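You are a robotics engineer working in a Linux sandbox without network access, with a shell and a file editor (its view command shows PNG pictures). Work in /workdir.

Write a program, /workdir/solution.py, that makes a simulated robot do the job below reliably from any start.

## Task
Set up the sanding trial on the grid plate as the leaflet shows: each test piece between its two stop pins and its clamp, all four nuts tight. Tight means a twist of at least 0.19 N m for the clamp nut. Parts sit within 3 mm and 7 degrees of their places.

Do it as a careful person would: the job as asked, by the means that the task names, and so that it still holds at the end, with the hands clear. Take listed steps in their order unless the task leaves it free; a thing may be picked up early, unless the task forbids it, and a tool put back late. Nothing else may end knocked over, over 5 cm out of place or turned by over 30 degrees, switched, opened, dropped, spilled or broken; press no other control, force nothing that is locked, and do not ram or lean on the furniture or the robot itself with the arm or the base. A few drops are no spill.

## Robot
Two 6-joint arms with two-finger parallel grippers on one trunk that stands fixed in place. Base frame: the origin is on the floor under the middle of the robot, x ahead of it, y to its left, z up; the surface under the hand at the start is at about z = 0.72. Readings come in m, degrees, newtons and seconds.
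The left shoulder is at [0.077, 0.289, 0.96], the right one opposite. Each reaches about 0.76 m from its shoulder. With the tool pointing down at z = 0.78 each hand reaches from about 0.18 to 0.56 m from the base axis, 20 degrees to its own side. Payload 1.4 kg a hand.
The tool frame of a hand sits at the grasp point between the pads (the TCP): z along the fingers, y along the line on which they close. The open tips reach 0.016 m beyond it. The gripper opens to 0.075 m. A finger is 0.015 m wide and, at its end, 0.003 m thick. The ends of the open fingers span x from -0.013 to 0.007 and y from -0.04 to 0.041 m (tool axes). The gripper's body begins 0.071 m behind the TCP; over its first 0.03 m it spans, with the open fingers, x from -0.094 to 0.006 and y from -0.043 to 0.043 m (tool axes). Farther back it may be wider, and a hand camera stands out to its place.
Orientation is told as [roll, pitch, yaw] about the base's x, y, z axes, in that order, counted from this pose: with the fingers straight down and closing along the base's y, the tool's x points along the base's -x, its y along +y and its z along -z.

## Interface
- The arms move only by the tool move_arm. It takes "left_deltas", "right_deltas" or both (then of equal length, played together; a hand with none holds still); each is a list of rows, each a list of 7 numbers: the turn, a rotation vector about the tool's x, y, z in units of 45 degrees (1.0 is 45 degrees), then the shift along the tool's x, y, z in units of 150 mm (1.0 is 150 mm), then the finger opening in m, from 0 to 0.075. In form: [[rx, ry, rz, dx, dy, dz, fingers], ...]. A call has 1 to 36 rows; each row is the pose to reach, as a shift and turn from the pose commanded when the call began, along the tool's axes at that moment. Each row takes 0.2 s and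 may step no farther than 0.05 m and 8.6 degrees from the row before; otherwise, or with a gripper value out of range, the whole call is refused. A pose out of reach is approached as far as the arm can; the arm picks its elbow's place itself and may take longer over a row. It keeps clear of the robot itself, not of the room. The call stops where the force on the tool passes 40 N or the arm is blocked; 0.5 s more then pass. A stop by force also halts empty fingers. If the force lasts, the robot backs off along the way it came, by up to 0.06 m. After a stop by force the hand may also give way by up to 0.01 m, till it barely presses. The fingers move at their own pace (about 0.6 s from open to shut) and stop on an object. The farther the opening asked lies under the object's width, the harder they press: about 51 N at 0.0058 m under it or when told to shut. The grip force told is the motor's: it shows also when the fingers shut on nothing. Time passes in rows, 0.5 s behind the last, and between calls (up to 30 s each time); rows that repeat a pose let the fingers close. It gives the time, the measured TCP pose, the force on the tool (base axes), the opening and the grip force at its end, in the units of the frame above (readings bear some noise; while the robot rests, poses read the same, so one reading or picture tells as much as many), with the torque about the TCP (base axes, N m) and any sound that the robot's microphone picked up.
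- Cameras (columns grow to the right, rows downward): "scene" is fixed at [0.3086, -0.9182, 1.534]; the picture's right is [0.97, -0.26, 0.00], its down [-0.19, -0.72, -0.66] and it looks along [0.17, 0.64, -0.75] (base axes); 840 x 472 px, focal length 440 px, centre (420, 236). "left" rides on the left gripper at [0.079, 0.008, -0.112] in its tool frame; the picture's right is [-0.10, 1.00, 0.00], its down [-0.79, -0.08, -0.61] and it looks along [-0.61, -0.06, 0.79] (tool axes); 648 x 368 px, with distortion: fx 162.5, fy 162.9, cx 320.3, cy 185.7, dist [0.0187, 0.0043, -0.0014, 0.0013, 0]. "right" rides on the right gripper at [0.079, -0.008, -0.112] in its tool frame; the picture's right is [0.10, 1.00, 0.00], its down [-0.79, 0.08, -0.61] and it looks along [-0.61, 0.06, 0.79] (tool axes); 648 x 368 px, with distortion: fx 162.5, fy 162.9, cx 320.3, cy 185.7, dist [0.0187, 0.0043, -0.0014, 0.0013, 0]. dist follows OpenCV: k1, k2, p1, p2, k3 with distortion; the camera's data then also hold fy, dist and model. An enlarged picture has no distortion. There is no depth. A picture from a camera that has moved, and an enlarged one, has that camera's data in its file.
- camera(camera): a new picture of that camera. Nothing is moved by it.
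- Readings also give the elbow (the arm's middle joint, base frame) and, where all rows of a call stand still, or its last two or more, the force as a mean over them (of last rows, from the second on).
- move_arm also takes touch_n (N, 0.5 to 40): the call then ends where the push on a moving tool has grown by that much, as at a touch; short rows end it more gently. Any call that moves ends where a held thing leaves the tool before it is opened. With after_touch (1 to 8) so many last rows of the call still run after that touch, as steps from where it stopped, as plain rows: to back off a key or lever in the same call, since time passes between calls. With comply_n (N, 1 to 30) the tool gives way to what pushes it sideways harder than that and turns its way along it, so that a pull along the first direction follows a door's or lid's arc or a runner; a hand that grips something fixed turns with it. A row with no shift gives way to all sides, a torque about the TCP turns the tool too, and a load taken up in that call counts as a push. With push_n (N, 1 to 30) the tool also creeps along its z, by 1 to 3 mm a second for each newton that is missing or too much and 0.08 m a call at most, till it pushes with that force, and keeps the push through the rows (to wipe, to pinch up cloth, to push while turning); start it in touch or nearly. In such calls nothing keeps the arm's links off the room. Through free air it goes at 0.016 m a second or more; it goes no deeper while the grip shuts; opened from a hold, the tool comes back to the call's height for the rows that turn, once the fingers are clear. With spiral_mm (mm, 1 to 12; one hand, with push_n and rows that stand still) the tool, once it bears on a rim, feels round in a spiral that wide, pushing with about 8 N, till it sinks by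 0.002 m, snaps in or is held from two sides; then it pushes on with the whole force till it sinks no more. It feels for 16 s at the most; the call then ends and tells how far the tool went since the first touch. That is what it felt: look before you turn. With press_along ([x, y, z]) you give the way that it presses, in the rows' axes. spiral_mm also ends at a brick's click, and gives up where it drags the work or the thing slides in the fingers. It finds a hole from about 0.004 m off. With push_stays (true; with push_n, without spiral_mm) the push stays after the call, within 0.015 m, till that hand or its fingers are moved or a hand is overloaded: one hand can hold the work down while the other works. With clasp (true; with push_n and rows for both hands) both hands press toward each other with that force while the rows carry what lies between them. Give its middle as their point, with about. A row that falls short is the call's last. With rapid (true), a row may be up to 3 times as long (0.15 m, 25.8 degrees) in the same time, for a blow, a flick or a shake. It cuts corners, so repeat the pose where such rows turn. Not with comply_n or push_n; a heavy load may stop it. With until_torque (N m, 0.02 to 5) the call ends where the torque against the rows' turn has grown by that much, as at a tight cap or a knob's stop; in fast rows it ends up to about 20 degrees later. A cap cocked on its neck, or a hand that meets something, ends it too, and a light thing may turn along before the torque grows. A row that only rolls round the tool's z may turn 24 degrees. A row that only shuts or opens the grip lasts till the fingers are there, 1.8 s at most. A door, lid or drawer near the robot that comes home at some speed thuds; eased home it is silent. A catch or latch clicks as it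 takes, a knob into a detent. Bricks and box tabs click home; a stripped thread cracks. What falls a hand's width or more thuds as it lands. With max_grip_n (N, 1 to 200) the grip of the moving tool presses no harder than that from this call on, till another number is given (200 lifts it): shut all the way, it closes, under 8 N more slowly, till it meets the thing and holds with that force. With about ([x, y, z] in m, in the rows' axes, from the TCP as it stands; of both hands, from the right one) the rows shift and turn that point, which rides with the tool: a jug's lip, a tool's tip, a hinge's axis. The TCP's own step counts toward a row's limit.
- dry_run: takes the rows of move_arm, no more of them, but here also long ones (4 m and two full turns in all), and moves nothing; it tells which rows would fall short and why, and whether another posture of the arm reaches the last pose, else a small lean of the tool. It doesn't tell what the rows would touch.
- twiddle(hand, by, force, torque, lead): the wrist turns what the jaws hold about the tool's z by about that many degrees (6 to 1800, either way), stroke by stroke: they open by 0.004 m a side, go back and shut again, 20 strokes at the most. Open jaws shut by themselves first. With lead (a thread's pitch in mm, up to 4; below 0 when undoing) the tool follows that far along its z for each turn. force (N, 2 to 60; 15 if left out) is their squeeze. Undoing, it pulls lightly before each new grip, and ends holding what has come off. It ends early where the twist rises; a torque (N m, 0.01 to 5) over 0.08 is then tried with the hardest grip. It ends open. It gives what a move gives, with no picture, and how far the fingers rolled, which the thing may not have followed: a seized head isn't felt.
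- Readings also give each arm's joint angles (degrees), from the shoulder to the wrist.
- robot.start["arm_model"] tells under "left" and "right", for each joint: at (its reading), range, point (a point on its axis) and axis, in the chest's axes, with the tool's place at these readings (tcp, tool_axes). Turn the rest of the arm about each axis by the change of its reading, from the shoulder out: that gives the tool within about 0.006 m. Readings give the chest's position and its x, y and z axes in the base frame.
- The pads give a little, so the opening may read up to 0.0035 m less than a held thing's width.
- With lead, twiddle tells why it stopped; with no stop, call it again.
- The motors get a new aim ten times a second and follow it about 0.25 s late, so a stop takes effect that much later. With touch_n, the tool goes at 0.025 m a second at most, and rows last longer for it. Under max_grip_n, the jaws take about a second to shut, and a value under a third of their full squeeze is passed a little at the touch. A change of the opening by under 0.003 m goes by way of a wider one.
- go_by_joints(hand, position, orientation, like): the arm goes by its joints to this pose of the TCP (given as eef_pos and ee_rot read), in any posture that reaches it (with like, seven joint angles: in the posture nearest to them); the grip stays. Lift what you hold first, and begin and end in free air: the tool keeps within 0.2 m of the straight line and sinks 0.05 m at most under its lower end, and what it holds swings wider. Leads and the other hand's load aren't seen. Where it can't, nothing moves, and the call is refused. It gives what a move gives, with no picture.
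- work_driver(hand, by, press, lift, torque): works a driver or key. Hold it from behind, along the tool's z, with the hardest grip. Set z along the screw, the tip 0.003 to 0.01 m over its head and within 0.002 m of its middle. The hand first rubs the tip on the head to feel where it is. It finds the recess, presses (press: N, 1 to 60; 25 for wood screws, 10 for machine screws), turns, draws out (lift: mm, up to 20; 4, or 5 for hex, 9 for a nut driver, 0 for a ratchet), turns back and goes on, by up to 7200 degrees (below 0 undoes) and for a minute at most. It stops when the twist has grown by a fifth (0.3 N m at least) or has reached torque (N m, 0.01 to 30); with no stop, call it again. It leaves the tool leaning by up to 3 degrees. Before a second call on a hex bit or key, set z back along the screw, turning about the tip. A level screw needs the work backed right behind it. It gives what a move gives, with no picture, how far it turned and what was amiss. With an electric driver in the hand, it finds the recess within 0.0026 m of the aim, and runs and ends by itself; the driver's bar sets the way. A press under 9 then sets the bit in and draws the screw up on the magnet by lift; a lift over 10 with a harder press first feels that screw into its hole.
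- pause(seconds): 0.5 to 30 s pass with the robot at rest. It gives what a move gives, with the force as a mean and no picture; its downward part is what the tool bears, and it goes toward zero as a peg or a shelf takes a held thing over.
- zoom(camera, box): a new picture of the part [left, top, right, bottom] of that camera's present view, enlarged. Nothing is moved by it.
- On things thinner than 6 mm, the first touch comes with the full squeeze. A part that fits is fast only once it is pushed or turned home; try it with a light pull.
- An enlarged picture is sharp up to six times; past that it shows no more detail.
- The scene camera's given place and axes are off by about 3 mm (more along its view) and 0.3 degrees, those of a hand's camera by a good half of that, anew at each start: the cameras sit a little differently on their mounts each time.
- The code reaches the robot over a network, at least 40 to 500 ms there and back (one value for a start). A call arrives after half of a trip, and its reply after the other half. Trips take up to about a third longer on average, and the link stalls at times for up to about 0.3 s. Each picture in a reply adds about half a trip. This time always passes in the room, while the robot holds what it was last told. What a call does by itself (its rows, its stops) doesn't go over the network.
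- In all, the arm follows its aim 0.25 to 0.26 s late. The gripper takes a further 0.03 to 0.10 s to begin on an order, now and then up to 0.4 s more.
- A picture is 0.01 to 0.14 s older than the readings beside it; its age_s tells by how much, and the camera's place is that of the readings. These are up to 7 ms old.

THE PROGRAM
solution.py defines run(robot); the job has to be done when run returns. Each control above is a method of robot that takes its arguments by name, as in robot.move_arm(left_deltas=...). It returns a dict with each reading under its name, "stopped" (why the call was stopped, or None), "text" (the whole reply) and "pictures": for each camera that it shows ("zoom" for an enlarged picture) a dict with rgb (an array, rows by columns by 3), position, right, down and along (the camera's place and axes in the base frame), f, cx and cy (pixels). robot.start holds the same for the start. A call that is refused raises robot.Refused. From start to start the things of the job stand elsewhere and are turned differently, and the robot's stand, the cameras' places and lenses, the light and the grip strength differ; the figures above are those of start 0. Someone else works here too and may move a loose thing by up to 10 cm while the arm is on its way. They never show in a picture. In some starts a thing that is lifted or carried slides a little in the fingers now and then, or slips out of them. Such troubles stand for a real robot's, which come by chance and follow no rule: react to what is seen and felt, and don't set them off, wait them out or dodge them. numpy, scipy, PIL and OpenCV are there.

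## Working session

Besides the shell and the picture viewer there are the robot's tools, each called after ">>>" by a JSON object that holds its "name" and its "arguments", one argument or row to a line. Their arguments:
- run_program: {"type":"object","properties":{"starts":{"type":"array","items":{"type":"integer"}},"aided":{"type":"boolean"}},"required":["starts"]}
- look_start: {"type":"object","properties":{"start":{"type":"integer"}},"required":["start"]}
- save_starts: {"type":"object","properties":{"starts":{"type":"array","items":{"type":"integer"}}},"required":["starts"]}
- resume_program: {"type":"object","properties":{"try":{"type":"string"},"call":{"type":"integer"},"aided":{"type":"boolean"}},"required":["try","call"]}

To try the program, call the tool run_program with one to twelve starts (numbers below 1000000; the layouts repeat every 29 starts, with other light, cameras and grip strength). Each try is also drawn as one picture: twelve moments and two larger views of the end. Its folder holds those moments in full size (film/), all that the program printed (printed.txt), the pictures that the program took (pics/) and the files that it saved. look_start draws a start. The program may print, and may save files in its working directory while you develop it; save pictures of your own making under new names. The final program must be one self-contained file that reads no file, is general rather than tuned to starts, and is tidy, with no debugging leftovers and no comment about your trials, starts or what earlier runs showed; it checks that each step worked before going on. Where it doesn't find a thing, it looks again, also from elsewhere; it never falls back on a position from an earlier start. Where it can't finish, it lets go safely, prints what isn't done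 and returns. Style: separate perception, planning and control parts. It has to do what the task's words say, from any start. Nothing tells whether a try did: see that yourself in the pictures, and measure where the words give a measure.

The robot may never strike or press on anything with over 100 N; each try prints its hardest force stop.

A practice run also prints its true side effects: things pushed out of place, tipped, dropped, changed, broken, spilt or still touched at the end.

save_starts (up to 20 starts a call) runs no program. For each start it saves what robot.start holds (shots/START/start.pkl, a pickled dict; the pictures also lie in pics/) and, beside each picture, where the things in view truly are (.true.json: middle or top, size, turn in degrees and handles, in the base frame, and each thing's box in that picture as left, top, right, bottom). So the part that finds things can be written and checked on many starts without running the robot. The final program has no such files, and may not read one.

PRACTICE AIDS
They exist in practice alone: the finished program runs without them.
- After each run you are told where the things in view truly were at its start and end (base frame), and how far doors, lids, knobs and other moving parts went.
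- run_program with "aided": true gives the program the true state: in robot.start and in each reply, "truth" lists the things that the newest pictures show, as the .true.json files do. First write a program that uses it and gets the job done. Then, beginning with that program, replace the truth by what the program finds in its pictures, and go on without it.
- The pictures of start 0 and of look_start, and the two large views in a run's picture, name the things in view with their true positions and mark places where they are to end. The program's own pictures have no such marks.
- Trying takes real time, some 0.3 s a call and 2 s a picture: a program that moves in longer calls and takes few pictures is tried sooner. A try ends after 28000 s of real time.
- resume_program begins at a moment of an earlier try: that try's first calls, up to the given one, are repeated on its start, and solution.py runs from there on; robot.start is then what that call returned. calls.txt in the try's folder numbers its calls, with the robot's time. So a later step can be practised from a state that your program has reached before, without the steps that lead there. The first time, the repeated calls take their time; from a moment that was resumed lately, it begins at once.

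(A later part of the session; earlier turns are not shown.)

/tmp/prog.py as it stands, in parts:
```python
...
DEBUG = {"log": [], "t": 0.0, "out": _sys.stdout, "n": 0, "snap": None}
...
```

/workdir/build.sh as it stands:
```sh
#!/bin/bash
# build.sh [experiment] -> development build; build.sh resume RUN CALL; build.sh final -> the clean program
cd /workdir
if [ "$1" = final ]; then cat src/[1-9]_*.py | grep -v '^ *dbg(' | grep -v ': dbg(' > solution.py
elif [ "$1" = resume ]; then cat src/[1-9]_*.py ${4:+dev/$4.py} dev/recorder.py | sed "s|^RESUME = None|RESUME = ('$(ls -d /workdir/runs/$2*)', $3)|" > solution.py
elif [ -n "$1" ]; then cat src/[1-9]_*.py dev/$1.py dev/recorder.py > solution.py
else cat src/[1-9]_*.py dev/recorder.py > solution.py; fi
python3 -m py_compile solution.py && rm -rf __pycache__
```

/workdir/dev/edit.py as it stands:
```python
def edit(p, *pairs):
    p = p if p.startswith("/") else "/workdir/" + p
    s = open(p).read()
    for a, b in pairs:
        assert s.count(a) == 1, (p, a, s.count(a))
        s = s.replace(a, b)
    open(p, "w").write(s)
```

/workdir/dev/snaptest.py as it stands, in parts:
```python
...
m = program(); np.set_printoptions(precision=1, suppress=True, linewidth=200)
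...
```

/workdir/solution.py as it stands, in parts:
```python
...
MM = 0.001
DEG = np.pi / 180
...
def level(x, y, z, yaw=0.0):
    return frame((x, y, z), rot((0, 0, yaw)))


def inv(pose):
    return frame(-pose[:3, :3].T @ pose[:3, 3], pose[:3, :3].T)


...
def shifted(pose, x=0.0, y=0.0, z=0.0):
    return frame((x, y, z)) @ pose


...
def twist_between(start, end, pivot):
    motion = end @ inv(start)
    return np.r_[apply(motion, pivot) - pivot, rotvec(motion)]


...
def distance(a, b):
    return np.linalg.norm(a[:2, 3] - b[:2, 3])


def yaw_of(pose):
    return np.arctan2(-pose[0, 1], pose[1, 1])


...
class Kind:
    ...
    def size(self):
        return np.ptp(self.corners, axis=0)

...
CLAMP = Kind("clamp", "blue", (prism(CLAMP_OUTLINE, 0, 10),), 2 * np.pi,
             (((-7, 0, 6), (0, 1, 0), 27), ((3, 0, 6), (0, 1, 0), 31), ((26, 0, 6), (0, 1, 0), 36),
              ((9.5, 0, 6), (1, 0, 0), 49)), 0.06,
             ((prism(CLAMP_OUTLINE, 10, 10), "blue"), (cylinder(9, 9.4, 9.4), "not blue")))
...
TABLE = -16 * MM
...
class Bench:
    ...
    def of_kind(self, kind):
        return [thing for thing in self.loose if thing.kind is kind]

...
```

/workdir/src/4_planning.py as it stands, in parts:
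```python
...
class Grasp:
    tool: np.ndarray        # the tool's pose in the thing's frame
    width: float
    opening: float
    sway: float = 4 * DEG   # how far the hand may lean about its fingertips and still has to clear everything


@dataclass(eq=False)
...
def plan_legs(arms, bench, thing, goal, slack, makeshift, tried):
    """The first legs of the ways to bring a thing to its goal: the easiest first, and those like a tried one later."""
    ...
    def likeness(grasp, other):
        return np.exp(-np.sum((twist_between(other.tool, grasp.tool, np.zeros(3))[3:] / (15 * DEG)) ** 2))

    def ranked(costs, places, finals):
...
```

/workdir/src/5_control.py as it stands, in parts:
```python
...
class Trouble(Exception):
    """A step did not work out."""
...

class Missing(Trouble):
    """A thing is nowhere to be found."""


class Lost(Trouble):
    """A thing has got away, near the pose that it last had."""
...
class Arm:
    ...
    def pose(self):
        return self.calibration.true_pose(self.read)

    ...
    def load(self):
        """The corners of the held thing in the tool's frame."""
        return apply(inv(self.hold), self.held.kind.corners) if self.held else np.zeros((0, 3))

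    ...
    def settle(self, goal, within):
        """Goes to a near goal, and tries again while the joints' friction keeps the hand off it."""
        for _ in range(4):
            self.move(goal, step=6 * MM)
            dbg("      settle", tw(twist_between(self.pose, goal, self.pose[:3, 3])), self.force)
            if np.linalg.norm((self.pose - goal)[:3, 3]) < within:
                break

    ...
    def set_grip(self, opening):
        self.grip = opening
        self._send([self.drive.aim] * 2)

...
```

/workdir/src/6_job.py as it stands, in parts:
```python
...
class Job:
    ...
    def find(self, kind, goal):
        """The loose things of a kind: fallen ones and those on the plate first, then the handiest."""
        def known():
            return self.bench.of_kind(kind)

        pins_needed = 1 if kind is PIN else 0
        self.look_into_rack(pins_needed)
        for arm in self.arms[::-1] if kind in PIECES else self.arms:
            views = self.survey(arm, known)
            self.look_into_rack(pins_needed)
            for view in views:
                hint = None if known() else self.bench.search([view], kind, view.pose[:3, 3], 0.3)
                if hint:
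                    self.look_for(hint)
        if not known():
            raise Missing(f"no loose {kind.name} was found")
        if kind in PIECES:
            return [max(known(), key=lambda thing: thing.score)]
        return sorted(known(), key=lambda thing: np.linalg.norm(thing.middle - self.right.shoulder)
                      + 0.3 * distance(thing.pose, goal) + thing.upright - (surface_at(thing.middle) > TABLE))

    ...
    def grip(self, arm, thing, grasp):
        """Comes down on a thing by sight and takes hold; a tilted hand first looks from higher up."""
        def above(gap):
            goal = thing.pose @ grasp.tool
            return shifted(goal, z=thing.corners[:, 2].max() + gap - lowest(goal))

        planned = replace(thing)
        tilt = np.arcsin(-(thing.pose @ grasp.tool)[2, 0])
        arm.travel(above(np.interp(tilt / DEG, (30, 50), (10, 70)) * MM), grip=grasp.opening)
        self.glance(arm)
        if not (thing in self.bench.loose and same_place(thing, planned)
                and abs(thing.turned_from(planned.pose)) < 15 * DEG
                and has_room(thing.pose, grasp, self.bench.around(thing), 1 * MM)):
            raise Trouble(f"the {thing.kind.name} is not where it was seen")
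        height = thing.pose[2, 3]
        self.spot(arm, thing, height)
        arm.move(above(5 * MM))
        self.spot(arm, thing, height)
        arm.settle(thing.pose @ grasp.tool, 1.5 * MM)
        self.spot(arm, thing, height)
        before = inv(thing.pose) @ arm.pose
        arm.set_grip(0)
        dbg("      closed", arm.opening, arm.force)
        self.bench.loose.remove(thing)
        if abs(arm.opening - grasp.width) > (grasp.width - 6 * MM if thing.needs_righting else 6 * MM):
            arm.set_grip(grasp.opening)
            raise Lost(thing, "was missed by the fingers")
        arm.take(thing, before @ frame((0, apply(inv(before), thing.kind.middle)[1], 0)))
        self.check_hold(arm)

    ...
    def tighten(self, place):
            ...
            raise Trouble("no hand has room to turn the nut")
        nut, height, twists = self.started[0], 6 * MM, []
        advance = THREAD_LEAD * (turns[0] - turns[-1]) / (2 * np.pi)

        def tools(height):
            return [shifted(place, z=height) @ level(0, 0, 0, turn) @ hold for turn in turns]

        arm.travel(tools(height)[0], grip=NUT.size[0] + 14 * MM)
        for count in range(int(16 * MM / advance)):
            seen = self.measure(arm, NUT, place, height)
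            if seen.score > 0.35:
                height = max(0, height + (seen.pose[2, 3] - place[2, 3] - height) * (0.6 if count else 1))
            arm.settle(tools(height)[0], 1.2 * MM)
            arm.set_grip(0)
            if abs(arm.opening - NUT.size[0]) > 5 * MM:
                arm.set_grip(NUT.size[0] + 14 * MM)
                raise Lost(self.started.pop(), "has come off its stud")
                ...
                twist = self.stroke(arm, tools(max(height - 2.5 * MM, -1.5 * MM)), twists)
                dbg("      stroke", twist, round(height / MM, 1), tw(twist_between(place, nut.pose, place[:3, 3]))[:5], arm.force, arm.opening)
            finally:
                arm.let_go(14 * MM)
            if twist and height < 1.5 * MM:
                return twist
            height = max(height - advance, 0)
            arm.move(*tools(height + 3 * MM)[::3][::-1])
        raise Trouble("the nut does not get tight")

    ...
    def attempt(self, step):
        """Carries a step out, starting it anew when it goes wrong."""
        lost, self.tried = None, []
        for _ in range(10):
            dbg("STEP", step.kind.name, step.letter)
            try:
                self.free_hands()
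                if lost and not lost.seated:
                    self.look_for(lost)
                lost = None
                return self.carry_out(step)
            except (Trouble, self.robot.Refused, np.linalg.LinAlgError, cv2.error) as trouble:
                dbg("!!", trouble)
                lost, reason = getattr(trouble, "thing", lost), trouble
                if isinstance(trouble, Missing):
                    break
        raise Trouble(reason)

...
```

>>> {"name": "run_program", "arguments": {
  "starts": [200,201,202,203,204]
}}

```text
start 200: the program ran to its end; ended at 984 s after 725 calls; force stops 0; side effects: tf clamp3 on the floor; picture: runs/050_start200/film.png
truly, at the start (base frame, m): beech test piece middle [0.35, 0.089, 0.734], turned -66.0 degrees; stop pin middle [0.663, -0.337, 0.743], turned -102.0 degrees; stop pin middle [0.654, -0.376, 0.743], turned -102.0 degrees; side clamp middle [0.316, -0.348, 0.725], turned -73.0 degrees; primed test piece middle [0.354, 0.215, 0.734], turned 87.0 degrees; stop pin middle [0.646, -0.415, 0.743], turned -102.0 degrees; stop pin middle [0.637, -0.454, 0.743], turned -102.0 degrees; side clamp middle [0.352, -0.436, 0.725], turned -99.0 degrees; brass test piece middle [0.515, 0.101, 0.734], turned -75.0 degrees; stop pin middle [0.702, -0.346, 0.743], turned -102.0 degrees; stop pin middle [0.693, -0.385, 0.743], turned -102.0 degrees; side clamp middle [0.431, -0.413, 0.725], turned -56.0 degrees; lacquered test piece middle [0.474, 0.261, 0.734], turned -158.0 degrees; stop pin middle [0.685, -0.424, 0.743], turned -102.0 degrees; stop pin middle [0.676, -0.463, 0.743], turned -102.0 degrees; side clamp middle [0.558, -0.509, 0.725], turned -103.0 degrees
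truly, at the end (base frame, m): beech test piece middle [0.49, -0.005, 0.75], turned -90.0 degrees; side clamp middle [0.398, -0.006, 0.741], turned -91.0 degrees; primed test piece middle [0.474, -0.102, 0.75], turned 90.0 degrees; stop pin middle [0.53, -0.086, 0.738], turned -60.0 degrees; stop pin middle [0.53, -0.118, 0.738], turned -75.0 degrees; side clamp middle [0.398, -0.102, 0.741], turned -91.0 degrees; brass test piece middle [0.441, -0.197, 0.75], turned -89.0 degrees; stop pin middle [0.466, -0.182, 0.738], turned -90.0 degrees; stop pin middle [0.466, -0.214, 0.738], turned -76.0 degrees; side clamp middle [0.398, -0.198, 0.741], turned -90.0 degrees; lacquered test piece middle [0.457, -0.294, 0.75], turned 90.0 degrees; stop pin middle [0.498, -0.278, 0.738], turned -90.0 degrees; side clamp middle [0.796, -0.879, 0.005], turned -161.0 degrees; clamp nut middle [0.413, -0.609, 0.728], turned 96.0 degrees; clamp nut middle [0.498, -0.503, 0.728], turned -108.0 degrees; clamp nut middle [0.364, -0.556, 0.728], turned -76.0 degrees
Stopped: no loose clamp was found
Not done: clamp at D
Not done: nut at A
Not done: nut at B
Not done: nut at C
Not done: nut at D

start 201: the program ran to its end; ended at 1918 s after 1161 calls; force stops 1, the hardest at 40 N; side effects: none; picture: runs/050_start201/film.png
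truly, at the start (base frame, m): beech test piece middle [0.385, 0.006, 0.734], turned 77.0 degrees; stop pin middle [0.678, -0.5, 0.743], turned -93.0 degrees; stop pin middle [0.676, -0.54, 0.743], turned -93.0 degrees; side clamp middle [0.304, -0.47, 0.725], turned -88.0 degrees; primed test piece middle [0.332, 0.117, 0.734], turned -71.0 degrees; stop pin middle [0.674, -0.579, 0.743], turned -93.0 degrees; stop pin middle [0.672, -0.619, 0.743], turned -93.0 degrees; side clamp middle [0.333, -0.582, 0.725], turned -107.0 degrees; brass test piece middle [0.69, 0.003, 0.734], turned 106.0 degrees; stop pin middle [0.718, -0.502, 0.743], turned -93.0 degrees; stop pin middle [0.716, -0.542, 0.743], turned -93.0 degrees; side clamp middle [0.455, -0.52, 0.725], turned -94.0 degrees; lacquered test piece middle [0.442, 0.141, 0.734], turned -99.0 degrees; stop pin middle [0.714, -0.582, 0.743], turned -93.0 degrees; stop pin middle [0.712, -0.622, 0.743], turned -93.0 degrees; side clamp middle [0.424, -0.585, 0.725], turned -90.0 degrees
truly, at the end (base frame, m): beech test piece middle [0.49, -0.106, 0.75], turned 90.0 degrees; stop pin middle [0.562, -0.09, 0.738], turned -75.0 degrees; stop pin middle [0.562, -0.122, 0.738], turned -60.0 degrees; side clamp middle [0.398, -0.106, 0.741], turned -92.0 degrees; primed test piece middle [0.474, -0.202, 0.75], turned -90.0 degrees; stop pin middle [0.53, -0.186, 0.738], turned -48.0 degrees; stop pin middle [0.466, -0.282, 0.738], turned -73.0 degrees; side clamp middle [0.397, -0.202, 0.741], turned -92.0 degrees; brass test piece middle [0.44, -0.298, 0.75], turned 89.0 degrees; stop pin middle [0.53, -0.218, 0.738], turned -75.0 degrees; stop pin middle [0.466, -0.314, 0.738], turned -60.0 degrees; side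 clamp middle [0.397, -0.299, 0.741], turned -91.0 degrees; lacquered test piece middle [0.458, -0.395, 0.75], turned -90.0 degrees; stop pin middle [0.498, -0.378, 0.738], turned -89.0 degrees; stop pin middle [0.498, -0.411, 0.738], turned -74.0 degrees; side clamp middle [0.398, -0.395, 0.741], turned -92.0 degrees
The nut at A is tightened to 0.41 N m
The nut at B is tightened to 0.47 N m
The nut at C is tightened to 0.48 N m
The nut at D is tightened to 0.39 N m

start 202: the program ran to its end; ended at 1932 s after 1127 calls; force stops 0; side effects: none; picture: runs/050_start202/film.png
truly, at the start (base frame, m): beech test piece middle [0.299, -0.012, 0.734], turned -92.0 degrees; stop pin middle [0.579, -0.472, 0.743], turned -122.0 degrees; stop pin middle [0.558, -0.506, 0.743], turned -122.0 degrees; side clamp middle [0.269, -0.48, 0.725], turned 70.0 degrees; primed test piece middle [0.346, 0.059, 0.734], turned -92.0 degrees; stop pin middle [0.536, -0.539, 0.743], turned -122.0 degrees; stop pin middle [0.515, -0.573, 0.743], turned -122.0 degrees; side clamp middle [0.294, -0.554, 0.725], turned -101.0 degrees; brass test piece middle [0.6, -0.096, 0.734], turned -117.0 degrees; stop pin middle [0.613, -0.493, 0.743], turned -122.0 degrees; stop pin middle [0.591, -0.527, 0.743], turned -122.0 degrees; side clamp middle [0.439, -0.486, 0.725], turned -101.0 degrees; lacquered test piece middle [0.565, 0.12, 0.734], turned -72.0 degrees; stop pin middle [0.57, -0.561, 0.743], turned -122.0 degrees; stop pin middle [0.549, -0.595, 0.743], turned -122.0 degrees; side clamp middle [0.373, -0.587, 0.725], turned -89.0 degrees
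truly, at the end (base frame, m): beech test piece middle [0.44, -0.106, 0.75], turned -90.0 degrees; stop pin middle [0.512, -0.09, 0.738], turned -75.0 degrees; stop pin middle [0.512, -0.123, 0.738], turned -90.0 degrees; primed test piece middle [0.423, -0.203, 0.75], turned -90.0 degrees; stop pin middle [0.48, -0.186, 0.738], turned -76.0 degrees; stop pin middle [0.48, -0.218, 0.738], turned 15.0 degrees; side clamp middle [0.348, -0.203, 0.741], turned -92.0 degrees; brass test piece middle [0.392, -0.298, 0.75], turned -90.0 degrees; stop pin middle [0.448, -0.411, 0.738], turned -105.0 degrees; stop pin middle [0.416, -0.282, 0.738], turned -105.0 degrees; side clamp middle [0.348, -0.299, 0.741], turned -92.0 degrees; lacquered test piece middle [0.408, -0.395, 0.75], turned -90.0 degrees; stop pin middle [0.416, -0.314, 0.738], turned -89.0 degrees; stop pin middle [0.448, -0.378, 0.738], turned -105.0 degrees; side clamp middle [0.347, -0.394, 0.741], turned -91.0 degrees; clamp nut middle [0.338, -0.202, 0.754], turned 109.0 degrees
The nut at A is tightened to 0.40 N m
The nut at B is tightened to 0.34 N m
The nut at C is tightened to 0.34 N m
The nut at D is tightened to 0.46 N m

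start 203: the program ran to its end; ended at 2053 s after 1271 calls; force stops 0; side effects: none; picture: runs/050_start203/film.png
truly, at the start (base frame, m): beech test piece middle [0.341, 0.064, 0.734], turned -101.0 degrees; stop pin middle [0.5, -0.434, 0.743], turned -89.0 degrees; stop pin middle [0.5, -0.474, 0.743], turned -89.0 degrees; side clamp middle [0.296, -0.467, 0.725], turned -85.0 degrees; primed test piece middle [0.326, 0.16, 0.734], turned -88.0 degrees; stop pin middle [0.501, -0.514, 0.743], turned -89.0 degrees; stop pin middle [0.501, -0.554, 0.743], turned -89.0 degrees; side clamp middle [0.299, -0.53, 0.725], turned 115.0 degrees; brass test piece middle [0.599, 0.005, 0.734], turned 118.0 degrees; stop pin middle [0.54, -0.434, 0.743], turned -89.0 degrees; stop pin middle [0.54, -0.474, 0.743], turned -89.0 degrees; side clamp middle [0.415, -0.426, 0.725], turned -99.0 degrees; lacquered test piece middle [0.477, 0.156, 0.734], turned -118.0 degrees; stop pin middle [0.541, -0.514, 0.743], turned -89.0 degrees; stop pin middle [0.541, -0.554, 0.743], turned -89.0 degrees; side clamp middle [0.37, -0.52, 0.725], turned -94.0 degrees
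truly, at the end (base frame, m): beech test piece middle [0.44, -0.056, 0.75], turned -90.0 degrees; side clamp middle [0.348, -0.057, 0.741], turned -92.0 degrees; primed test piece middle [0.424, -0.151, 0.75], turned -90.0 degrees; stop pin middle [0.48, -0.168, 0.738], turned -60.0 degrees; stop pin middle [0.416, -0.264, 0.738], turned -58.0 degrees; side clamp middle [0.347, -0.152, 0.741], turned -92.0 degrees; brass test piece middle [0.39, -0.248, 0.75], turned 90.0 degrees; stop pin middle [0.48, -0.136, 0.738], turned -60.0 degrees; stop pin middle [0.416, -0.232, 0.738], turned -60.0 degrees; side clamp middle [0.347, -0.249, 0.741], turned -91.0 degrees; lacquered test piece middle [0.408, -0.344, 0.75], turned -90.0 degrees; stop pin middle [0.448, -0.328, 0.738], turned -75.0 degrees; stop pin middle [0.448, -0.36, 0.738], turned -60.0 degrees; side clamp middle [0.347, -0.344, 0.741], turned -92.0 degrees; clamp nut middle [0.338, -0.056, 0.754], turned -38.0 degrees; clamp nut middle [0.338, -0.248, 0.754], turned 84.0 degrees
The nut at A is tightened to 0.35 N m
The nut at B is tightened to 0.34 N m
The nut at C is tightened to 0.37 N m
The nut at D is tightened to 0.41 N m

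start 204: the program ran to its end; ended at 5171 s after 2711 calls; force stops 0; side effects: none; picture: runs/050_start204/film.png
truly, at the start (base frame, m): beech test piece middle [0.307, -0.005, 0.734], turned -79.0 degrees; stop pin middle [0.528, -0.524, 0.743], turned -74.0 degrees; stop pin middle [0.539, -0.563, 0.743], turned -74.0 degrees; side clamp middle [0.253, -0.501, 0.725], turned -156.0 degrees; primed test piece middle [0.312, 0.119, 0.734], turned -98.0 degrees; stop pin middle [0.55, -0.601, 0.743], turned -74.0 degrees; stop pin middle [0.56, -0.64, 0.743], turned -74.0 degrees; side clamp middle [0.256, -0.616, 0.725], turned 139.0 degrees; brass test piece middle [0.435, 0.041, 0.734], turned -118.0 degrees; stop pin middle [0.567, -0.514, 0.743], turned -74.0 degrees; stop pin middle [0.577, -0.552, 0.743], turned -74.0 degrees; side clamp middle [0.453, -0.509, 0.725], turned -71.0 degrees; lacquered test piece middle [0.447, 0.129, 0.734], turned 125.0 degrees; stop pin middle [0.588, -0.591, 0.743], turned -74.0 degrees; stop pin middle [0.599, -0.629, 0.743], turned -74.0 degrees; side clamp middle [0.33, -0.508, 0.725], turned 154.0 degrees
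truly, at the end (base frame, m): beech test piece middle [0.44, -0.105, 0.75], turned -90.0 degrees; stop pin middle [0.512, -0.09, 0.738], turned -15.0 degrees; stop pin middle [0.48, -0.186, 0.738], turned -30.0 degrees; side clamp middle [0.348, -0.107, 0.741], turned -91.0 degrees; primed test piece middle [0.424, -0.202, 0.75], turned -90.0 degrees; stop pin middle [0.416, -0.283, 0.738], turned -46.0 degrees; stop pin middle [0.448, -0.378, 0.738], turned -59.0 degrees; side clamp middle [0.347, -0.298, 0.741], turned -91.0 degrees; brass test piece middle [0.39, -0.298, 0.75], turned -90.0 degrees; stop pin middle [0.512, -0.122, 0.738], turned -30.0 degrees; stop pin middle [0.48, -0.218, 0.738], turned -31.0 degrees; side clamp middle [0.347, -0.396, 0.741], turned -98.0 degrees; lacquered test piece middle [0.408, -0.395, 0.75], turned 90.0 degrees; stop pin middle [0.416, -0.314, 0.738], turned -45.0 degrees; stop pin middle [0.448, -0.411, 0.738], turned -45.0 degrees; side clamp middle [0.347, -0.202, 0.741], turned -91.0 degrees
The nut at A is tightened to 0.35 N m
The nut at B is tightened to 0.49 N m
The nut at C is tightened to 0.39 N m
Stopped: the nut does not get tight
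Not done: nut at D
```

```bash
cd /workdir; ls runs/050_start204 runs/050_start204/film | head -30; ls runs/050_start204/pics | wc -l; wc -l runs/050_start20[04]/calls.txt; sed -n 1200,1206p runs/050_start204/calls.txt | cut -c1-250; grep -n "stopped\|left the tool\|thud" runs/050_start20[04]/calls.txt | cut -c1-200 | head -20
```

```text
runs/050_start204:
calls.txt
film
film.png
pics
printed.txt
solution.py

runs/050_start204/film:
00_0s.png
01_110s.png
02_219s.png
03_520s.png
04_883s.png
05_1222s.png
06_1874s.png
07_2432s.png
08_2992s.png
09_3683s.png
10_4308s.png
11_5171s.png
1442
  725 runs/050_start200/calls.txt
 2711 runs/050_start204/calls.txt
 3436 total
1200 1823.4 s move_arm
1201 1824.6 s move_arm
1202 1825.6 s move_arm
1203 1832.7 s move_arm
1204 1833.8 s move_arm
1205 1835.0 s move_arm
1206 1842.5 s move_arm
```

View /workdir/runs/050_start204/film.png

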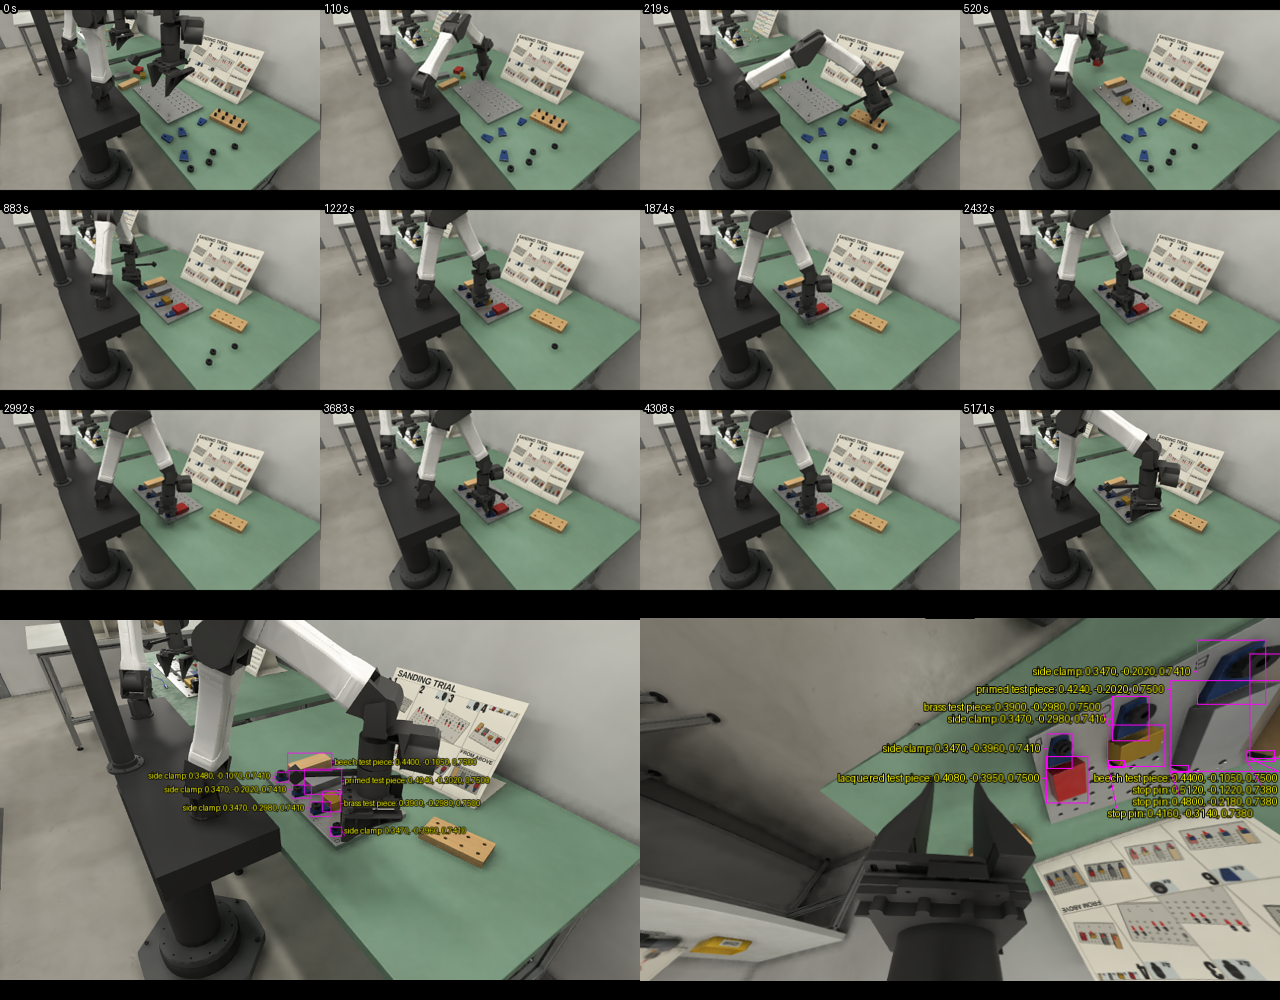

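View /workdir/runs/050_start200/film.png

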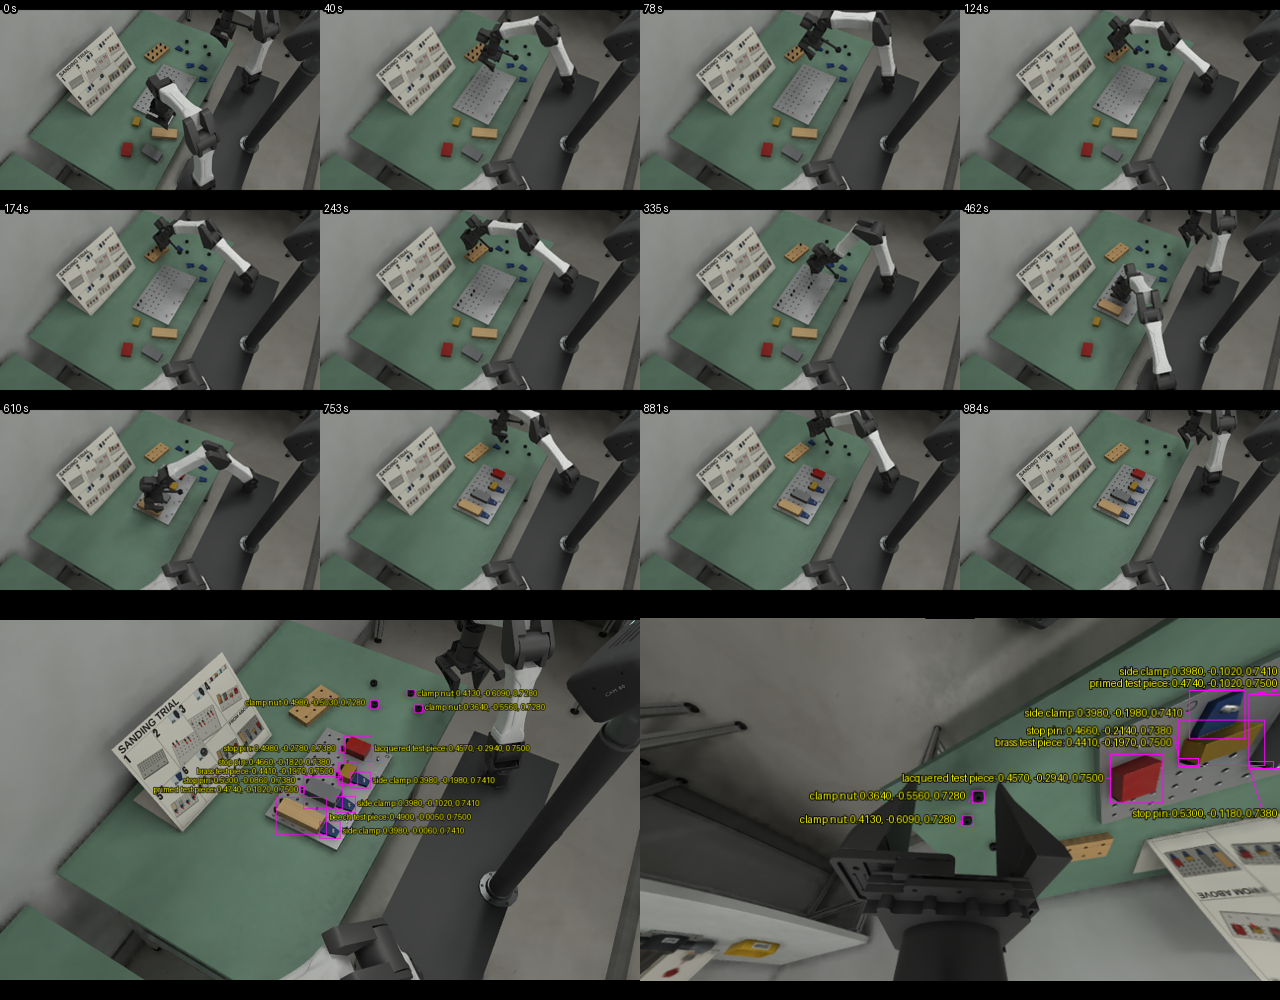

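```bash
cd /workdir; ls runs/050_start200/pics | sed -n '1,3p'; awk '$2>700 && $2<775' runs/050_start200/calls.txt | tr '\n' ';' | sed 's/ s / /g' | cut -c1-1500; echo; awk '$2>1380 && $2<1620' runs/050_start204/calls.txt | grep -v move_arm | tr '\n' ';' | sed 's/ s / /g' | cut -c1-1500; echo; ls runs/050_start200/pics | grep png | tail -130 | head -60 | tr '\n' ' '; ls runs/050_start204/pics | grep png | wc -l
```

```text
000_left.json
000_left.png
000_right.json
547 700.6 move_arm;548 700.9 camera;549 701.6 zoom;550 703.3 move_arm;551 703.6 zoom;552 705.3 move_arm;553 705.6 zoom;554 707.5 move_arm;555 707.8 zoom;556 711.5 move_arm;557 713.9 move_arm;558 714.1 camera;559 714.6 zoom;560 716.1 move_arm;561 716.4 camera;562 717.9 move_arm;563 718.2 camera;564 719.5 move_arm;565 719.8 camera;566 722.1 move_arm;567 724.7 move_arm;568 726.6 move_arm;569 727.8 move_arm;570 729.2 move_arm;571 731.4 move_arm;572 731.6 camera;573 732.1 zoom;574 732.6 dry_run;575 733.0 dry_run;576 736.4 move_arm;577 736.6 camera;578 737.4 zoom;579 739.2 move_arm;580 739.5 zoom;581 741.1 move_arm;582 741.3 zoom;583 742.8 move_arm;584 744.2 move_arm;585 746.8 move_arm;586 748.3 move_arm;587 749.6 pause;588 749.8 camera;589 753.2 move_arm;590 753.4 camera;591 758.9 move_arm;592 760.2 pause;593 760.5 camera;594 765.0 dry_run;595 765.3 dry_run;596 768.5 move_arm;597 768.7 camera;598 769.5 zoom;599 771.4 move_arm;600 771.7 zoom;601 773.2 move_arm;602 774.4 move_arm;

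989 1394.4 camera;990 1394.6 zoom;999 1417.5 pause;1000 1417.6 camera;1001 1417.8 zoom;1012 1431.8 dry_run;1013 1432.0 dry_run;1015 1435.8 camera;1016 1436.2 zoom;1018 1437.9 zoom;1020 1439.6 zoom;1022 1441.0 zoom;1024 1444.8 dry_run;1028 1453.7 camera;1030 1457.1 camera;1032 1462.5 camera;1033 1472.0 dry_run;1034 1472.1 dry_run;1036 1473.9 camera;1037 1474.2 zoom;1039 1475.9 zoom;1041 1477.6 zoom;1043 1479.1 zoom;1045 1483.0 dry_run;1047 1490.6 camera;1048 1491.0 zoom;1050 1492.5 camera;1052 1493.8 camera;1058 1506.8 dry_run;1062 1519.2 camera;1063 1519.5 zoom;1072 1541.8 camera;1073 1542.1 zoom;1083 1565.0 camera;1084 1565.2 zoom;1092 1585.6 camera;1093 1585.9 zoom;1102 1608.0 camera;1103 1608.4 zoom;

438_right.png 439_zoom.png 442_right.png 444_right.png 446_right.png 449_right.png 453_right.png 454_zoom.png 460_left.png 461_zoom.png 463_zoom.png 465_zoom.png 467_zoom.png 471_left.png 472_zoom.png 482_right.png 483_zoom.png 486_zoom.png 491_zoom.png 493_zoom.png 498_right.png 499_zoom.png 502_right.png 504_right.png 506_right.png 508_right.png 512_right.png 513_zoom.png 516_right.png 517_zoom.png 519_right.png 520_zoom.png 522_right.png 523_zoom.png 525_right.png 526_zoom.png 531_right.png 532_zoom.png 534_zoom.png 536_zoom.png 538_zoom.png 541_right.png 542_zoom.png 544_right.png 546_right.png 549_right.png 551_right.png 557_right.png 558_zoom.png 562_right.png 563_zoom.png 565_zoom.png 567_zoom.png 569_zoom.png 572_right.png 573_zoom.png 575_right.png 578_right.png 580_right.png 582_right.png 721
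```

```bash
cd /workdir; cat > /tmp/sheet.py <<'EOF'
import sys, glob, cv2, numpy as np, os
def sheet(run, t0, t1, name, only=None, cols=5, w=380, most=25):
    calls = [l.split() for l in open(f'/workdir/runs/{run}/calls.txt')]
    pics = sorted((f for f in glob.glob(f'/workdir/runs/{run}/pics/*.png') if not os.path.basename(f).startswith('000')), key=lambda f: int(os.path.basename(f).split('_')[0]))
    shots = [c for c in calls if c[3] in ('camera', 'zoom')]
    print(len(pics), len(shots))
    sel = [(f, c) for f, c in zip(pics, shots) if t0 <= float(c[1]) <= t1 and (not only or only in f)]
    if len(sel) > most: sel = sel[:most - 6] + sel[most - 6::max(1, (len(sel) - most + 6) // 6)][:6]
    ims = []
    for f, c in sel:
        im = cv2.imread(f); im = cv2.resize(im, (w, w * 368 // 648)); im = (255 * (im / 255.) ** 0.7).astype(np.uint8)
        cv2.putText(im, f'{c[0]} {c[1]}', (3, 14), 0, 0.5, (0, 255, 255), 1); ims.append(im)
    while len(ims) % cols: ims.append(ims[0] * 0)
    cv2.imwrite(f'/workdir/pics/{name}.png', np.vstack([np.hstack(ims[i:i + cols]) for i in range(0, len(ims), cols)]))
sheet('050_start200', 731, 830, 'a', cols=4, w=400, most=24)
sheet('050_start204', 1435, 5100, 'b', only='zoom', cols=4, w=400, most=24)
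EOF
python3 /tmp/sheet.py
```

```text
293 293
718 718
```

View /workdir/pics/a.png

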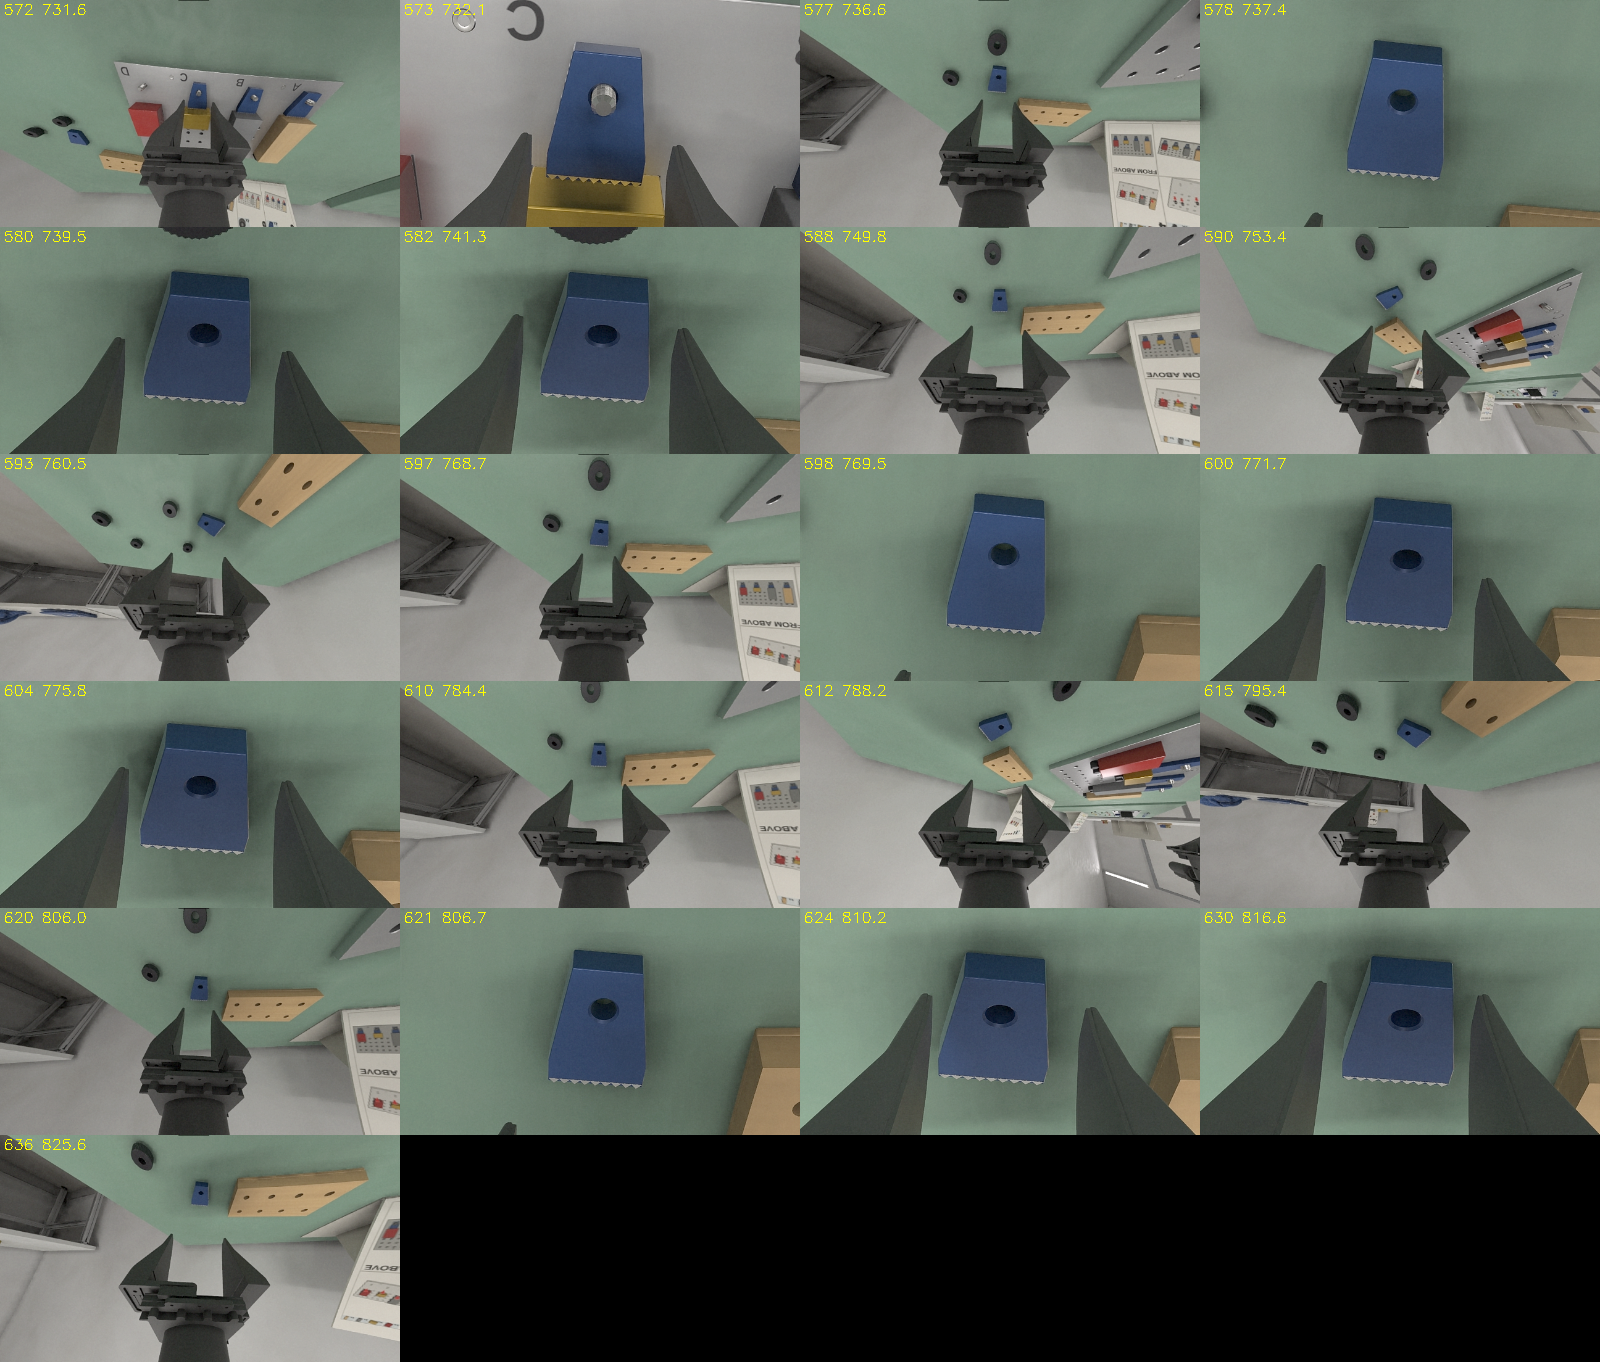

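View /workdir/pics/b.png

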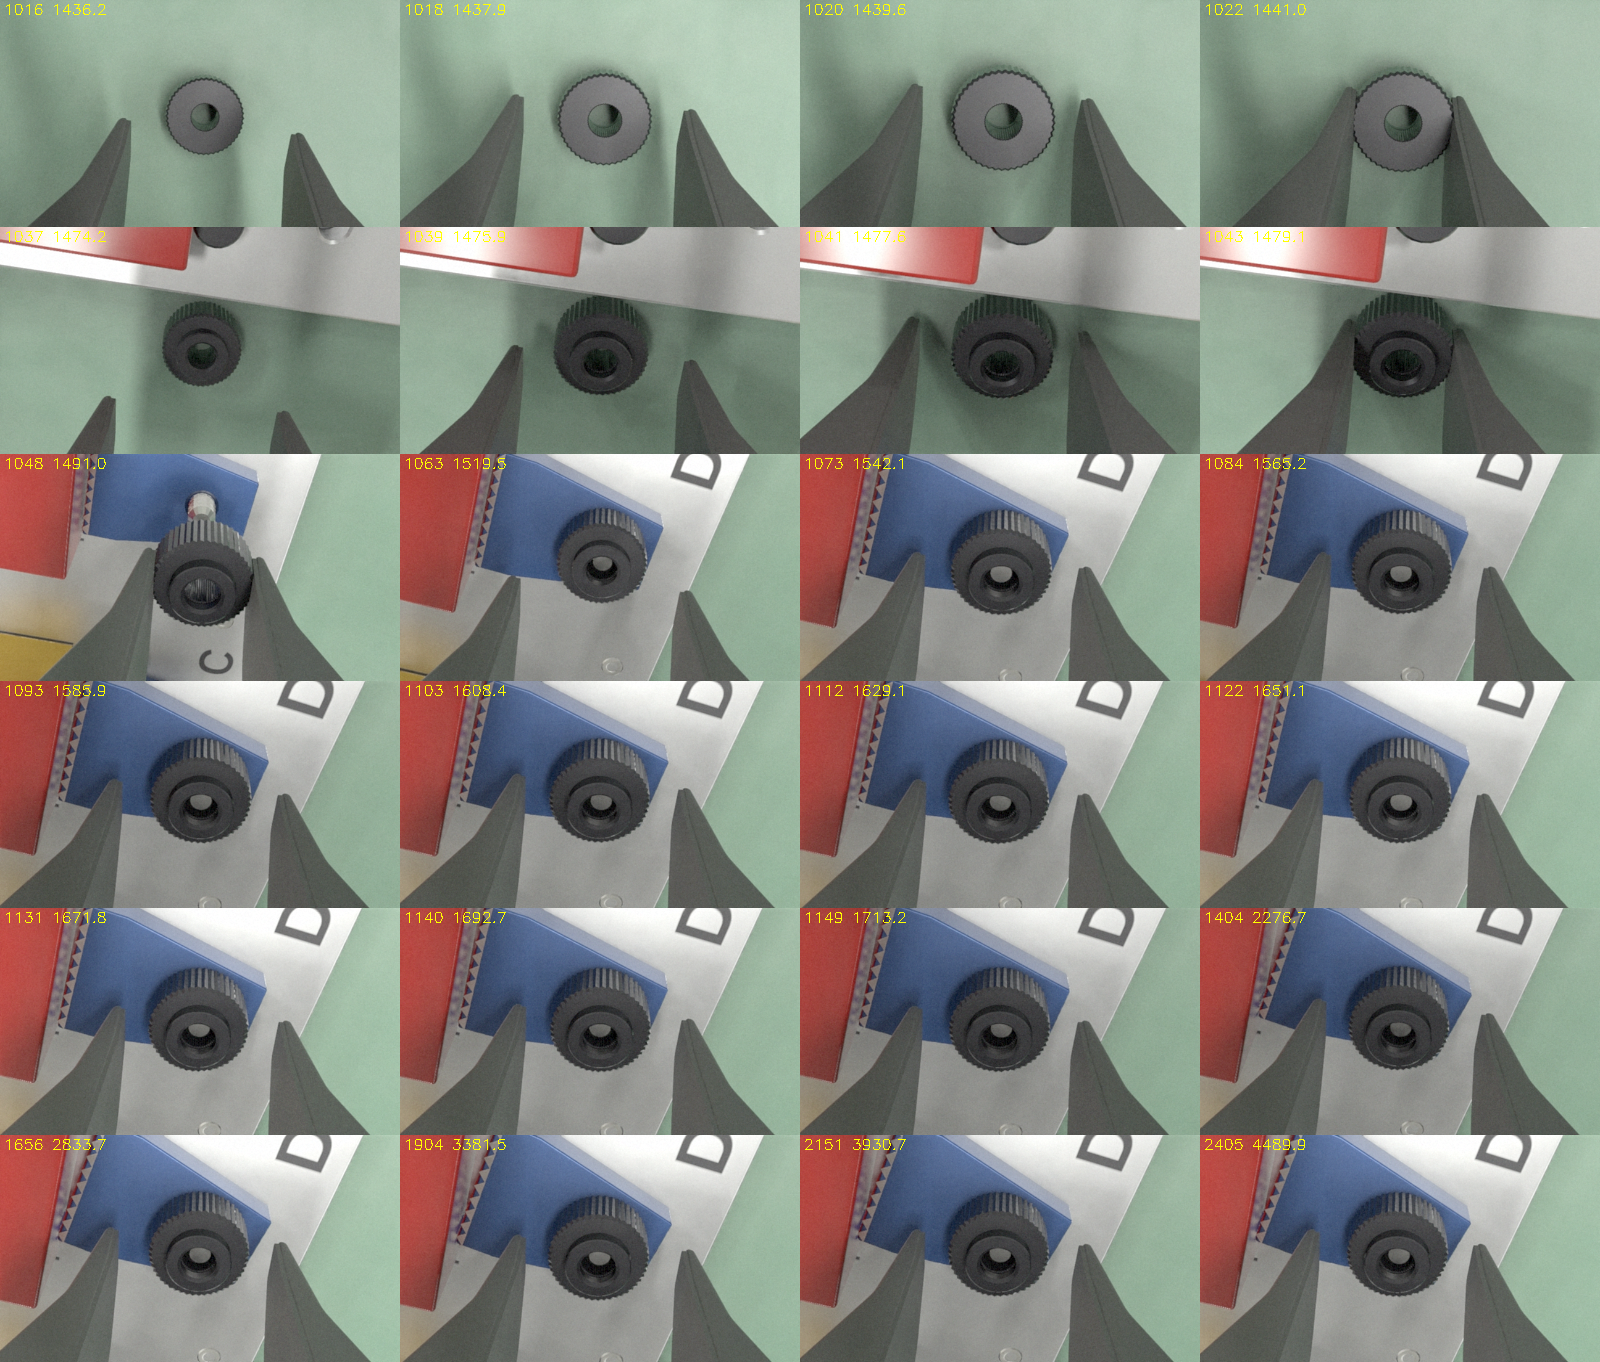

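```bash
cd /workdir; python3 - <<'EOF'
import sys; sys.path.insert(0,'dev')
from edit import edit
edit('src/4_planning.py',
("""    sway: float = 4 * DEG   # how far the hand may lean about its fingertips and still has to clear everything
""", """    sway: float = 4 * DEG   # how far the hand may lean about its fingertips and still has to clear everything
    missed: bool = False    # whether the thing got away as the fingers closed
"""),
("""        return np.exp(-np.sum((twist_between(other.tool, grasp.tool, np.zeros(3))[3:] / (15 * DEG)) ** 2))
""", """        squirts = kind is CLAMP and other.missed and grasp.width < CLAMP.size[1]    # from between its tapered sides
        turn = twist_between(other.tool, grasp.tool, np.zeros(3))[3:]
        return np.exp(-np.sum((turn / (15 * DEG)) ** 2)) + 6 * squirts
"""))
edit('src/5_control.py', ('''class Missing(Trouble):
    """A thing is nowhere to be found."""''', '''class Hopeless(Trouble):
    """Starting the step anew would not help."""'''))
edit('src/6_job.py',
('raise Missing(f"no loose', 'raise Hopeless(f"no loose'),
("isinstance(trouble, Missing)", "isinstance(trouble, Hopeless)"),
('raise Trouble("the nut does not get tight")', 'raise Hopeless("the nut does not get tight")'),
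("range(int(16 * MM / advance))", "range(int(24 * MM / advance))"),
("""        arm.settle(thing.pose @ grasp.tool, 1.5 * MM)
""", """        deeper = 1.5 * MM * min(2, sum(leg.grasp.missed for leg in self.tried))
        arm.settle(shifted(thing.pose @ grasp.tool, z=-deeper), 1.5 * MM)
"""),
("""            arm.set_grip(grasp.opening)
            raise Lost(thing, "was missed by the fingers")""", """            grasp.missed = True
            arm.set_grip(grasp.opening)
            raise Lost(thing, "was missed by the fingers")"""))
EOF
grep -n Missing src/*.py
cat > /tmp/t.py <<'EOF'
import sys; sys.path.insert(0,'/workdir/dev')
from snaptest import *
job = load('046_start53', 15); step = job.steps[15]; print(step.kind.name, step.letter)
thing = job.bench.of_kind(CLAMP)[0]
thing.pose = inv(job.right.calibration.plate) @ level(0.558, -0.509, 0.72, -13 * DEG); thing.pose = level(*thing.pose[:2, 3], TABLE, yaw_of(thing.pose))
job.bench.loose = [t for t in job.bench.loose if t is thing or distance(t.pose, thing.pose) > 0.06]
tried = []
for k in range(2):
    leg = next(plan_legs(job.arms, job.bench, thing, step.place, 0.014, False, tried)); print(*m.DEBUG['quiet'])
    leg.grasp.missed = True; tried.append(leg)
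EOF
timeout 50 python3 /tmp/t.py; ./build.sh final; awk 'length>120 {print FILENAME": "FNR": "length}' solution.py; grep -n "dbg\|DEBUG\|_tb\|pp(\|tw(\|open(" solution.py; cp solution.py dev/solution_051.py
```

```text
clamp D
      leg right final cost 1.6 tilts [20, 20] yaws -13 0 width 31 45
      leg right [  11.2 -240.   -16.     0.     0.     0. ] cost 5.8 tilts [30, 30] yaws -13 0 width 36 50
```

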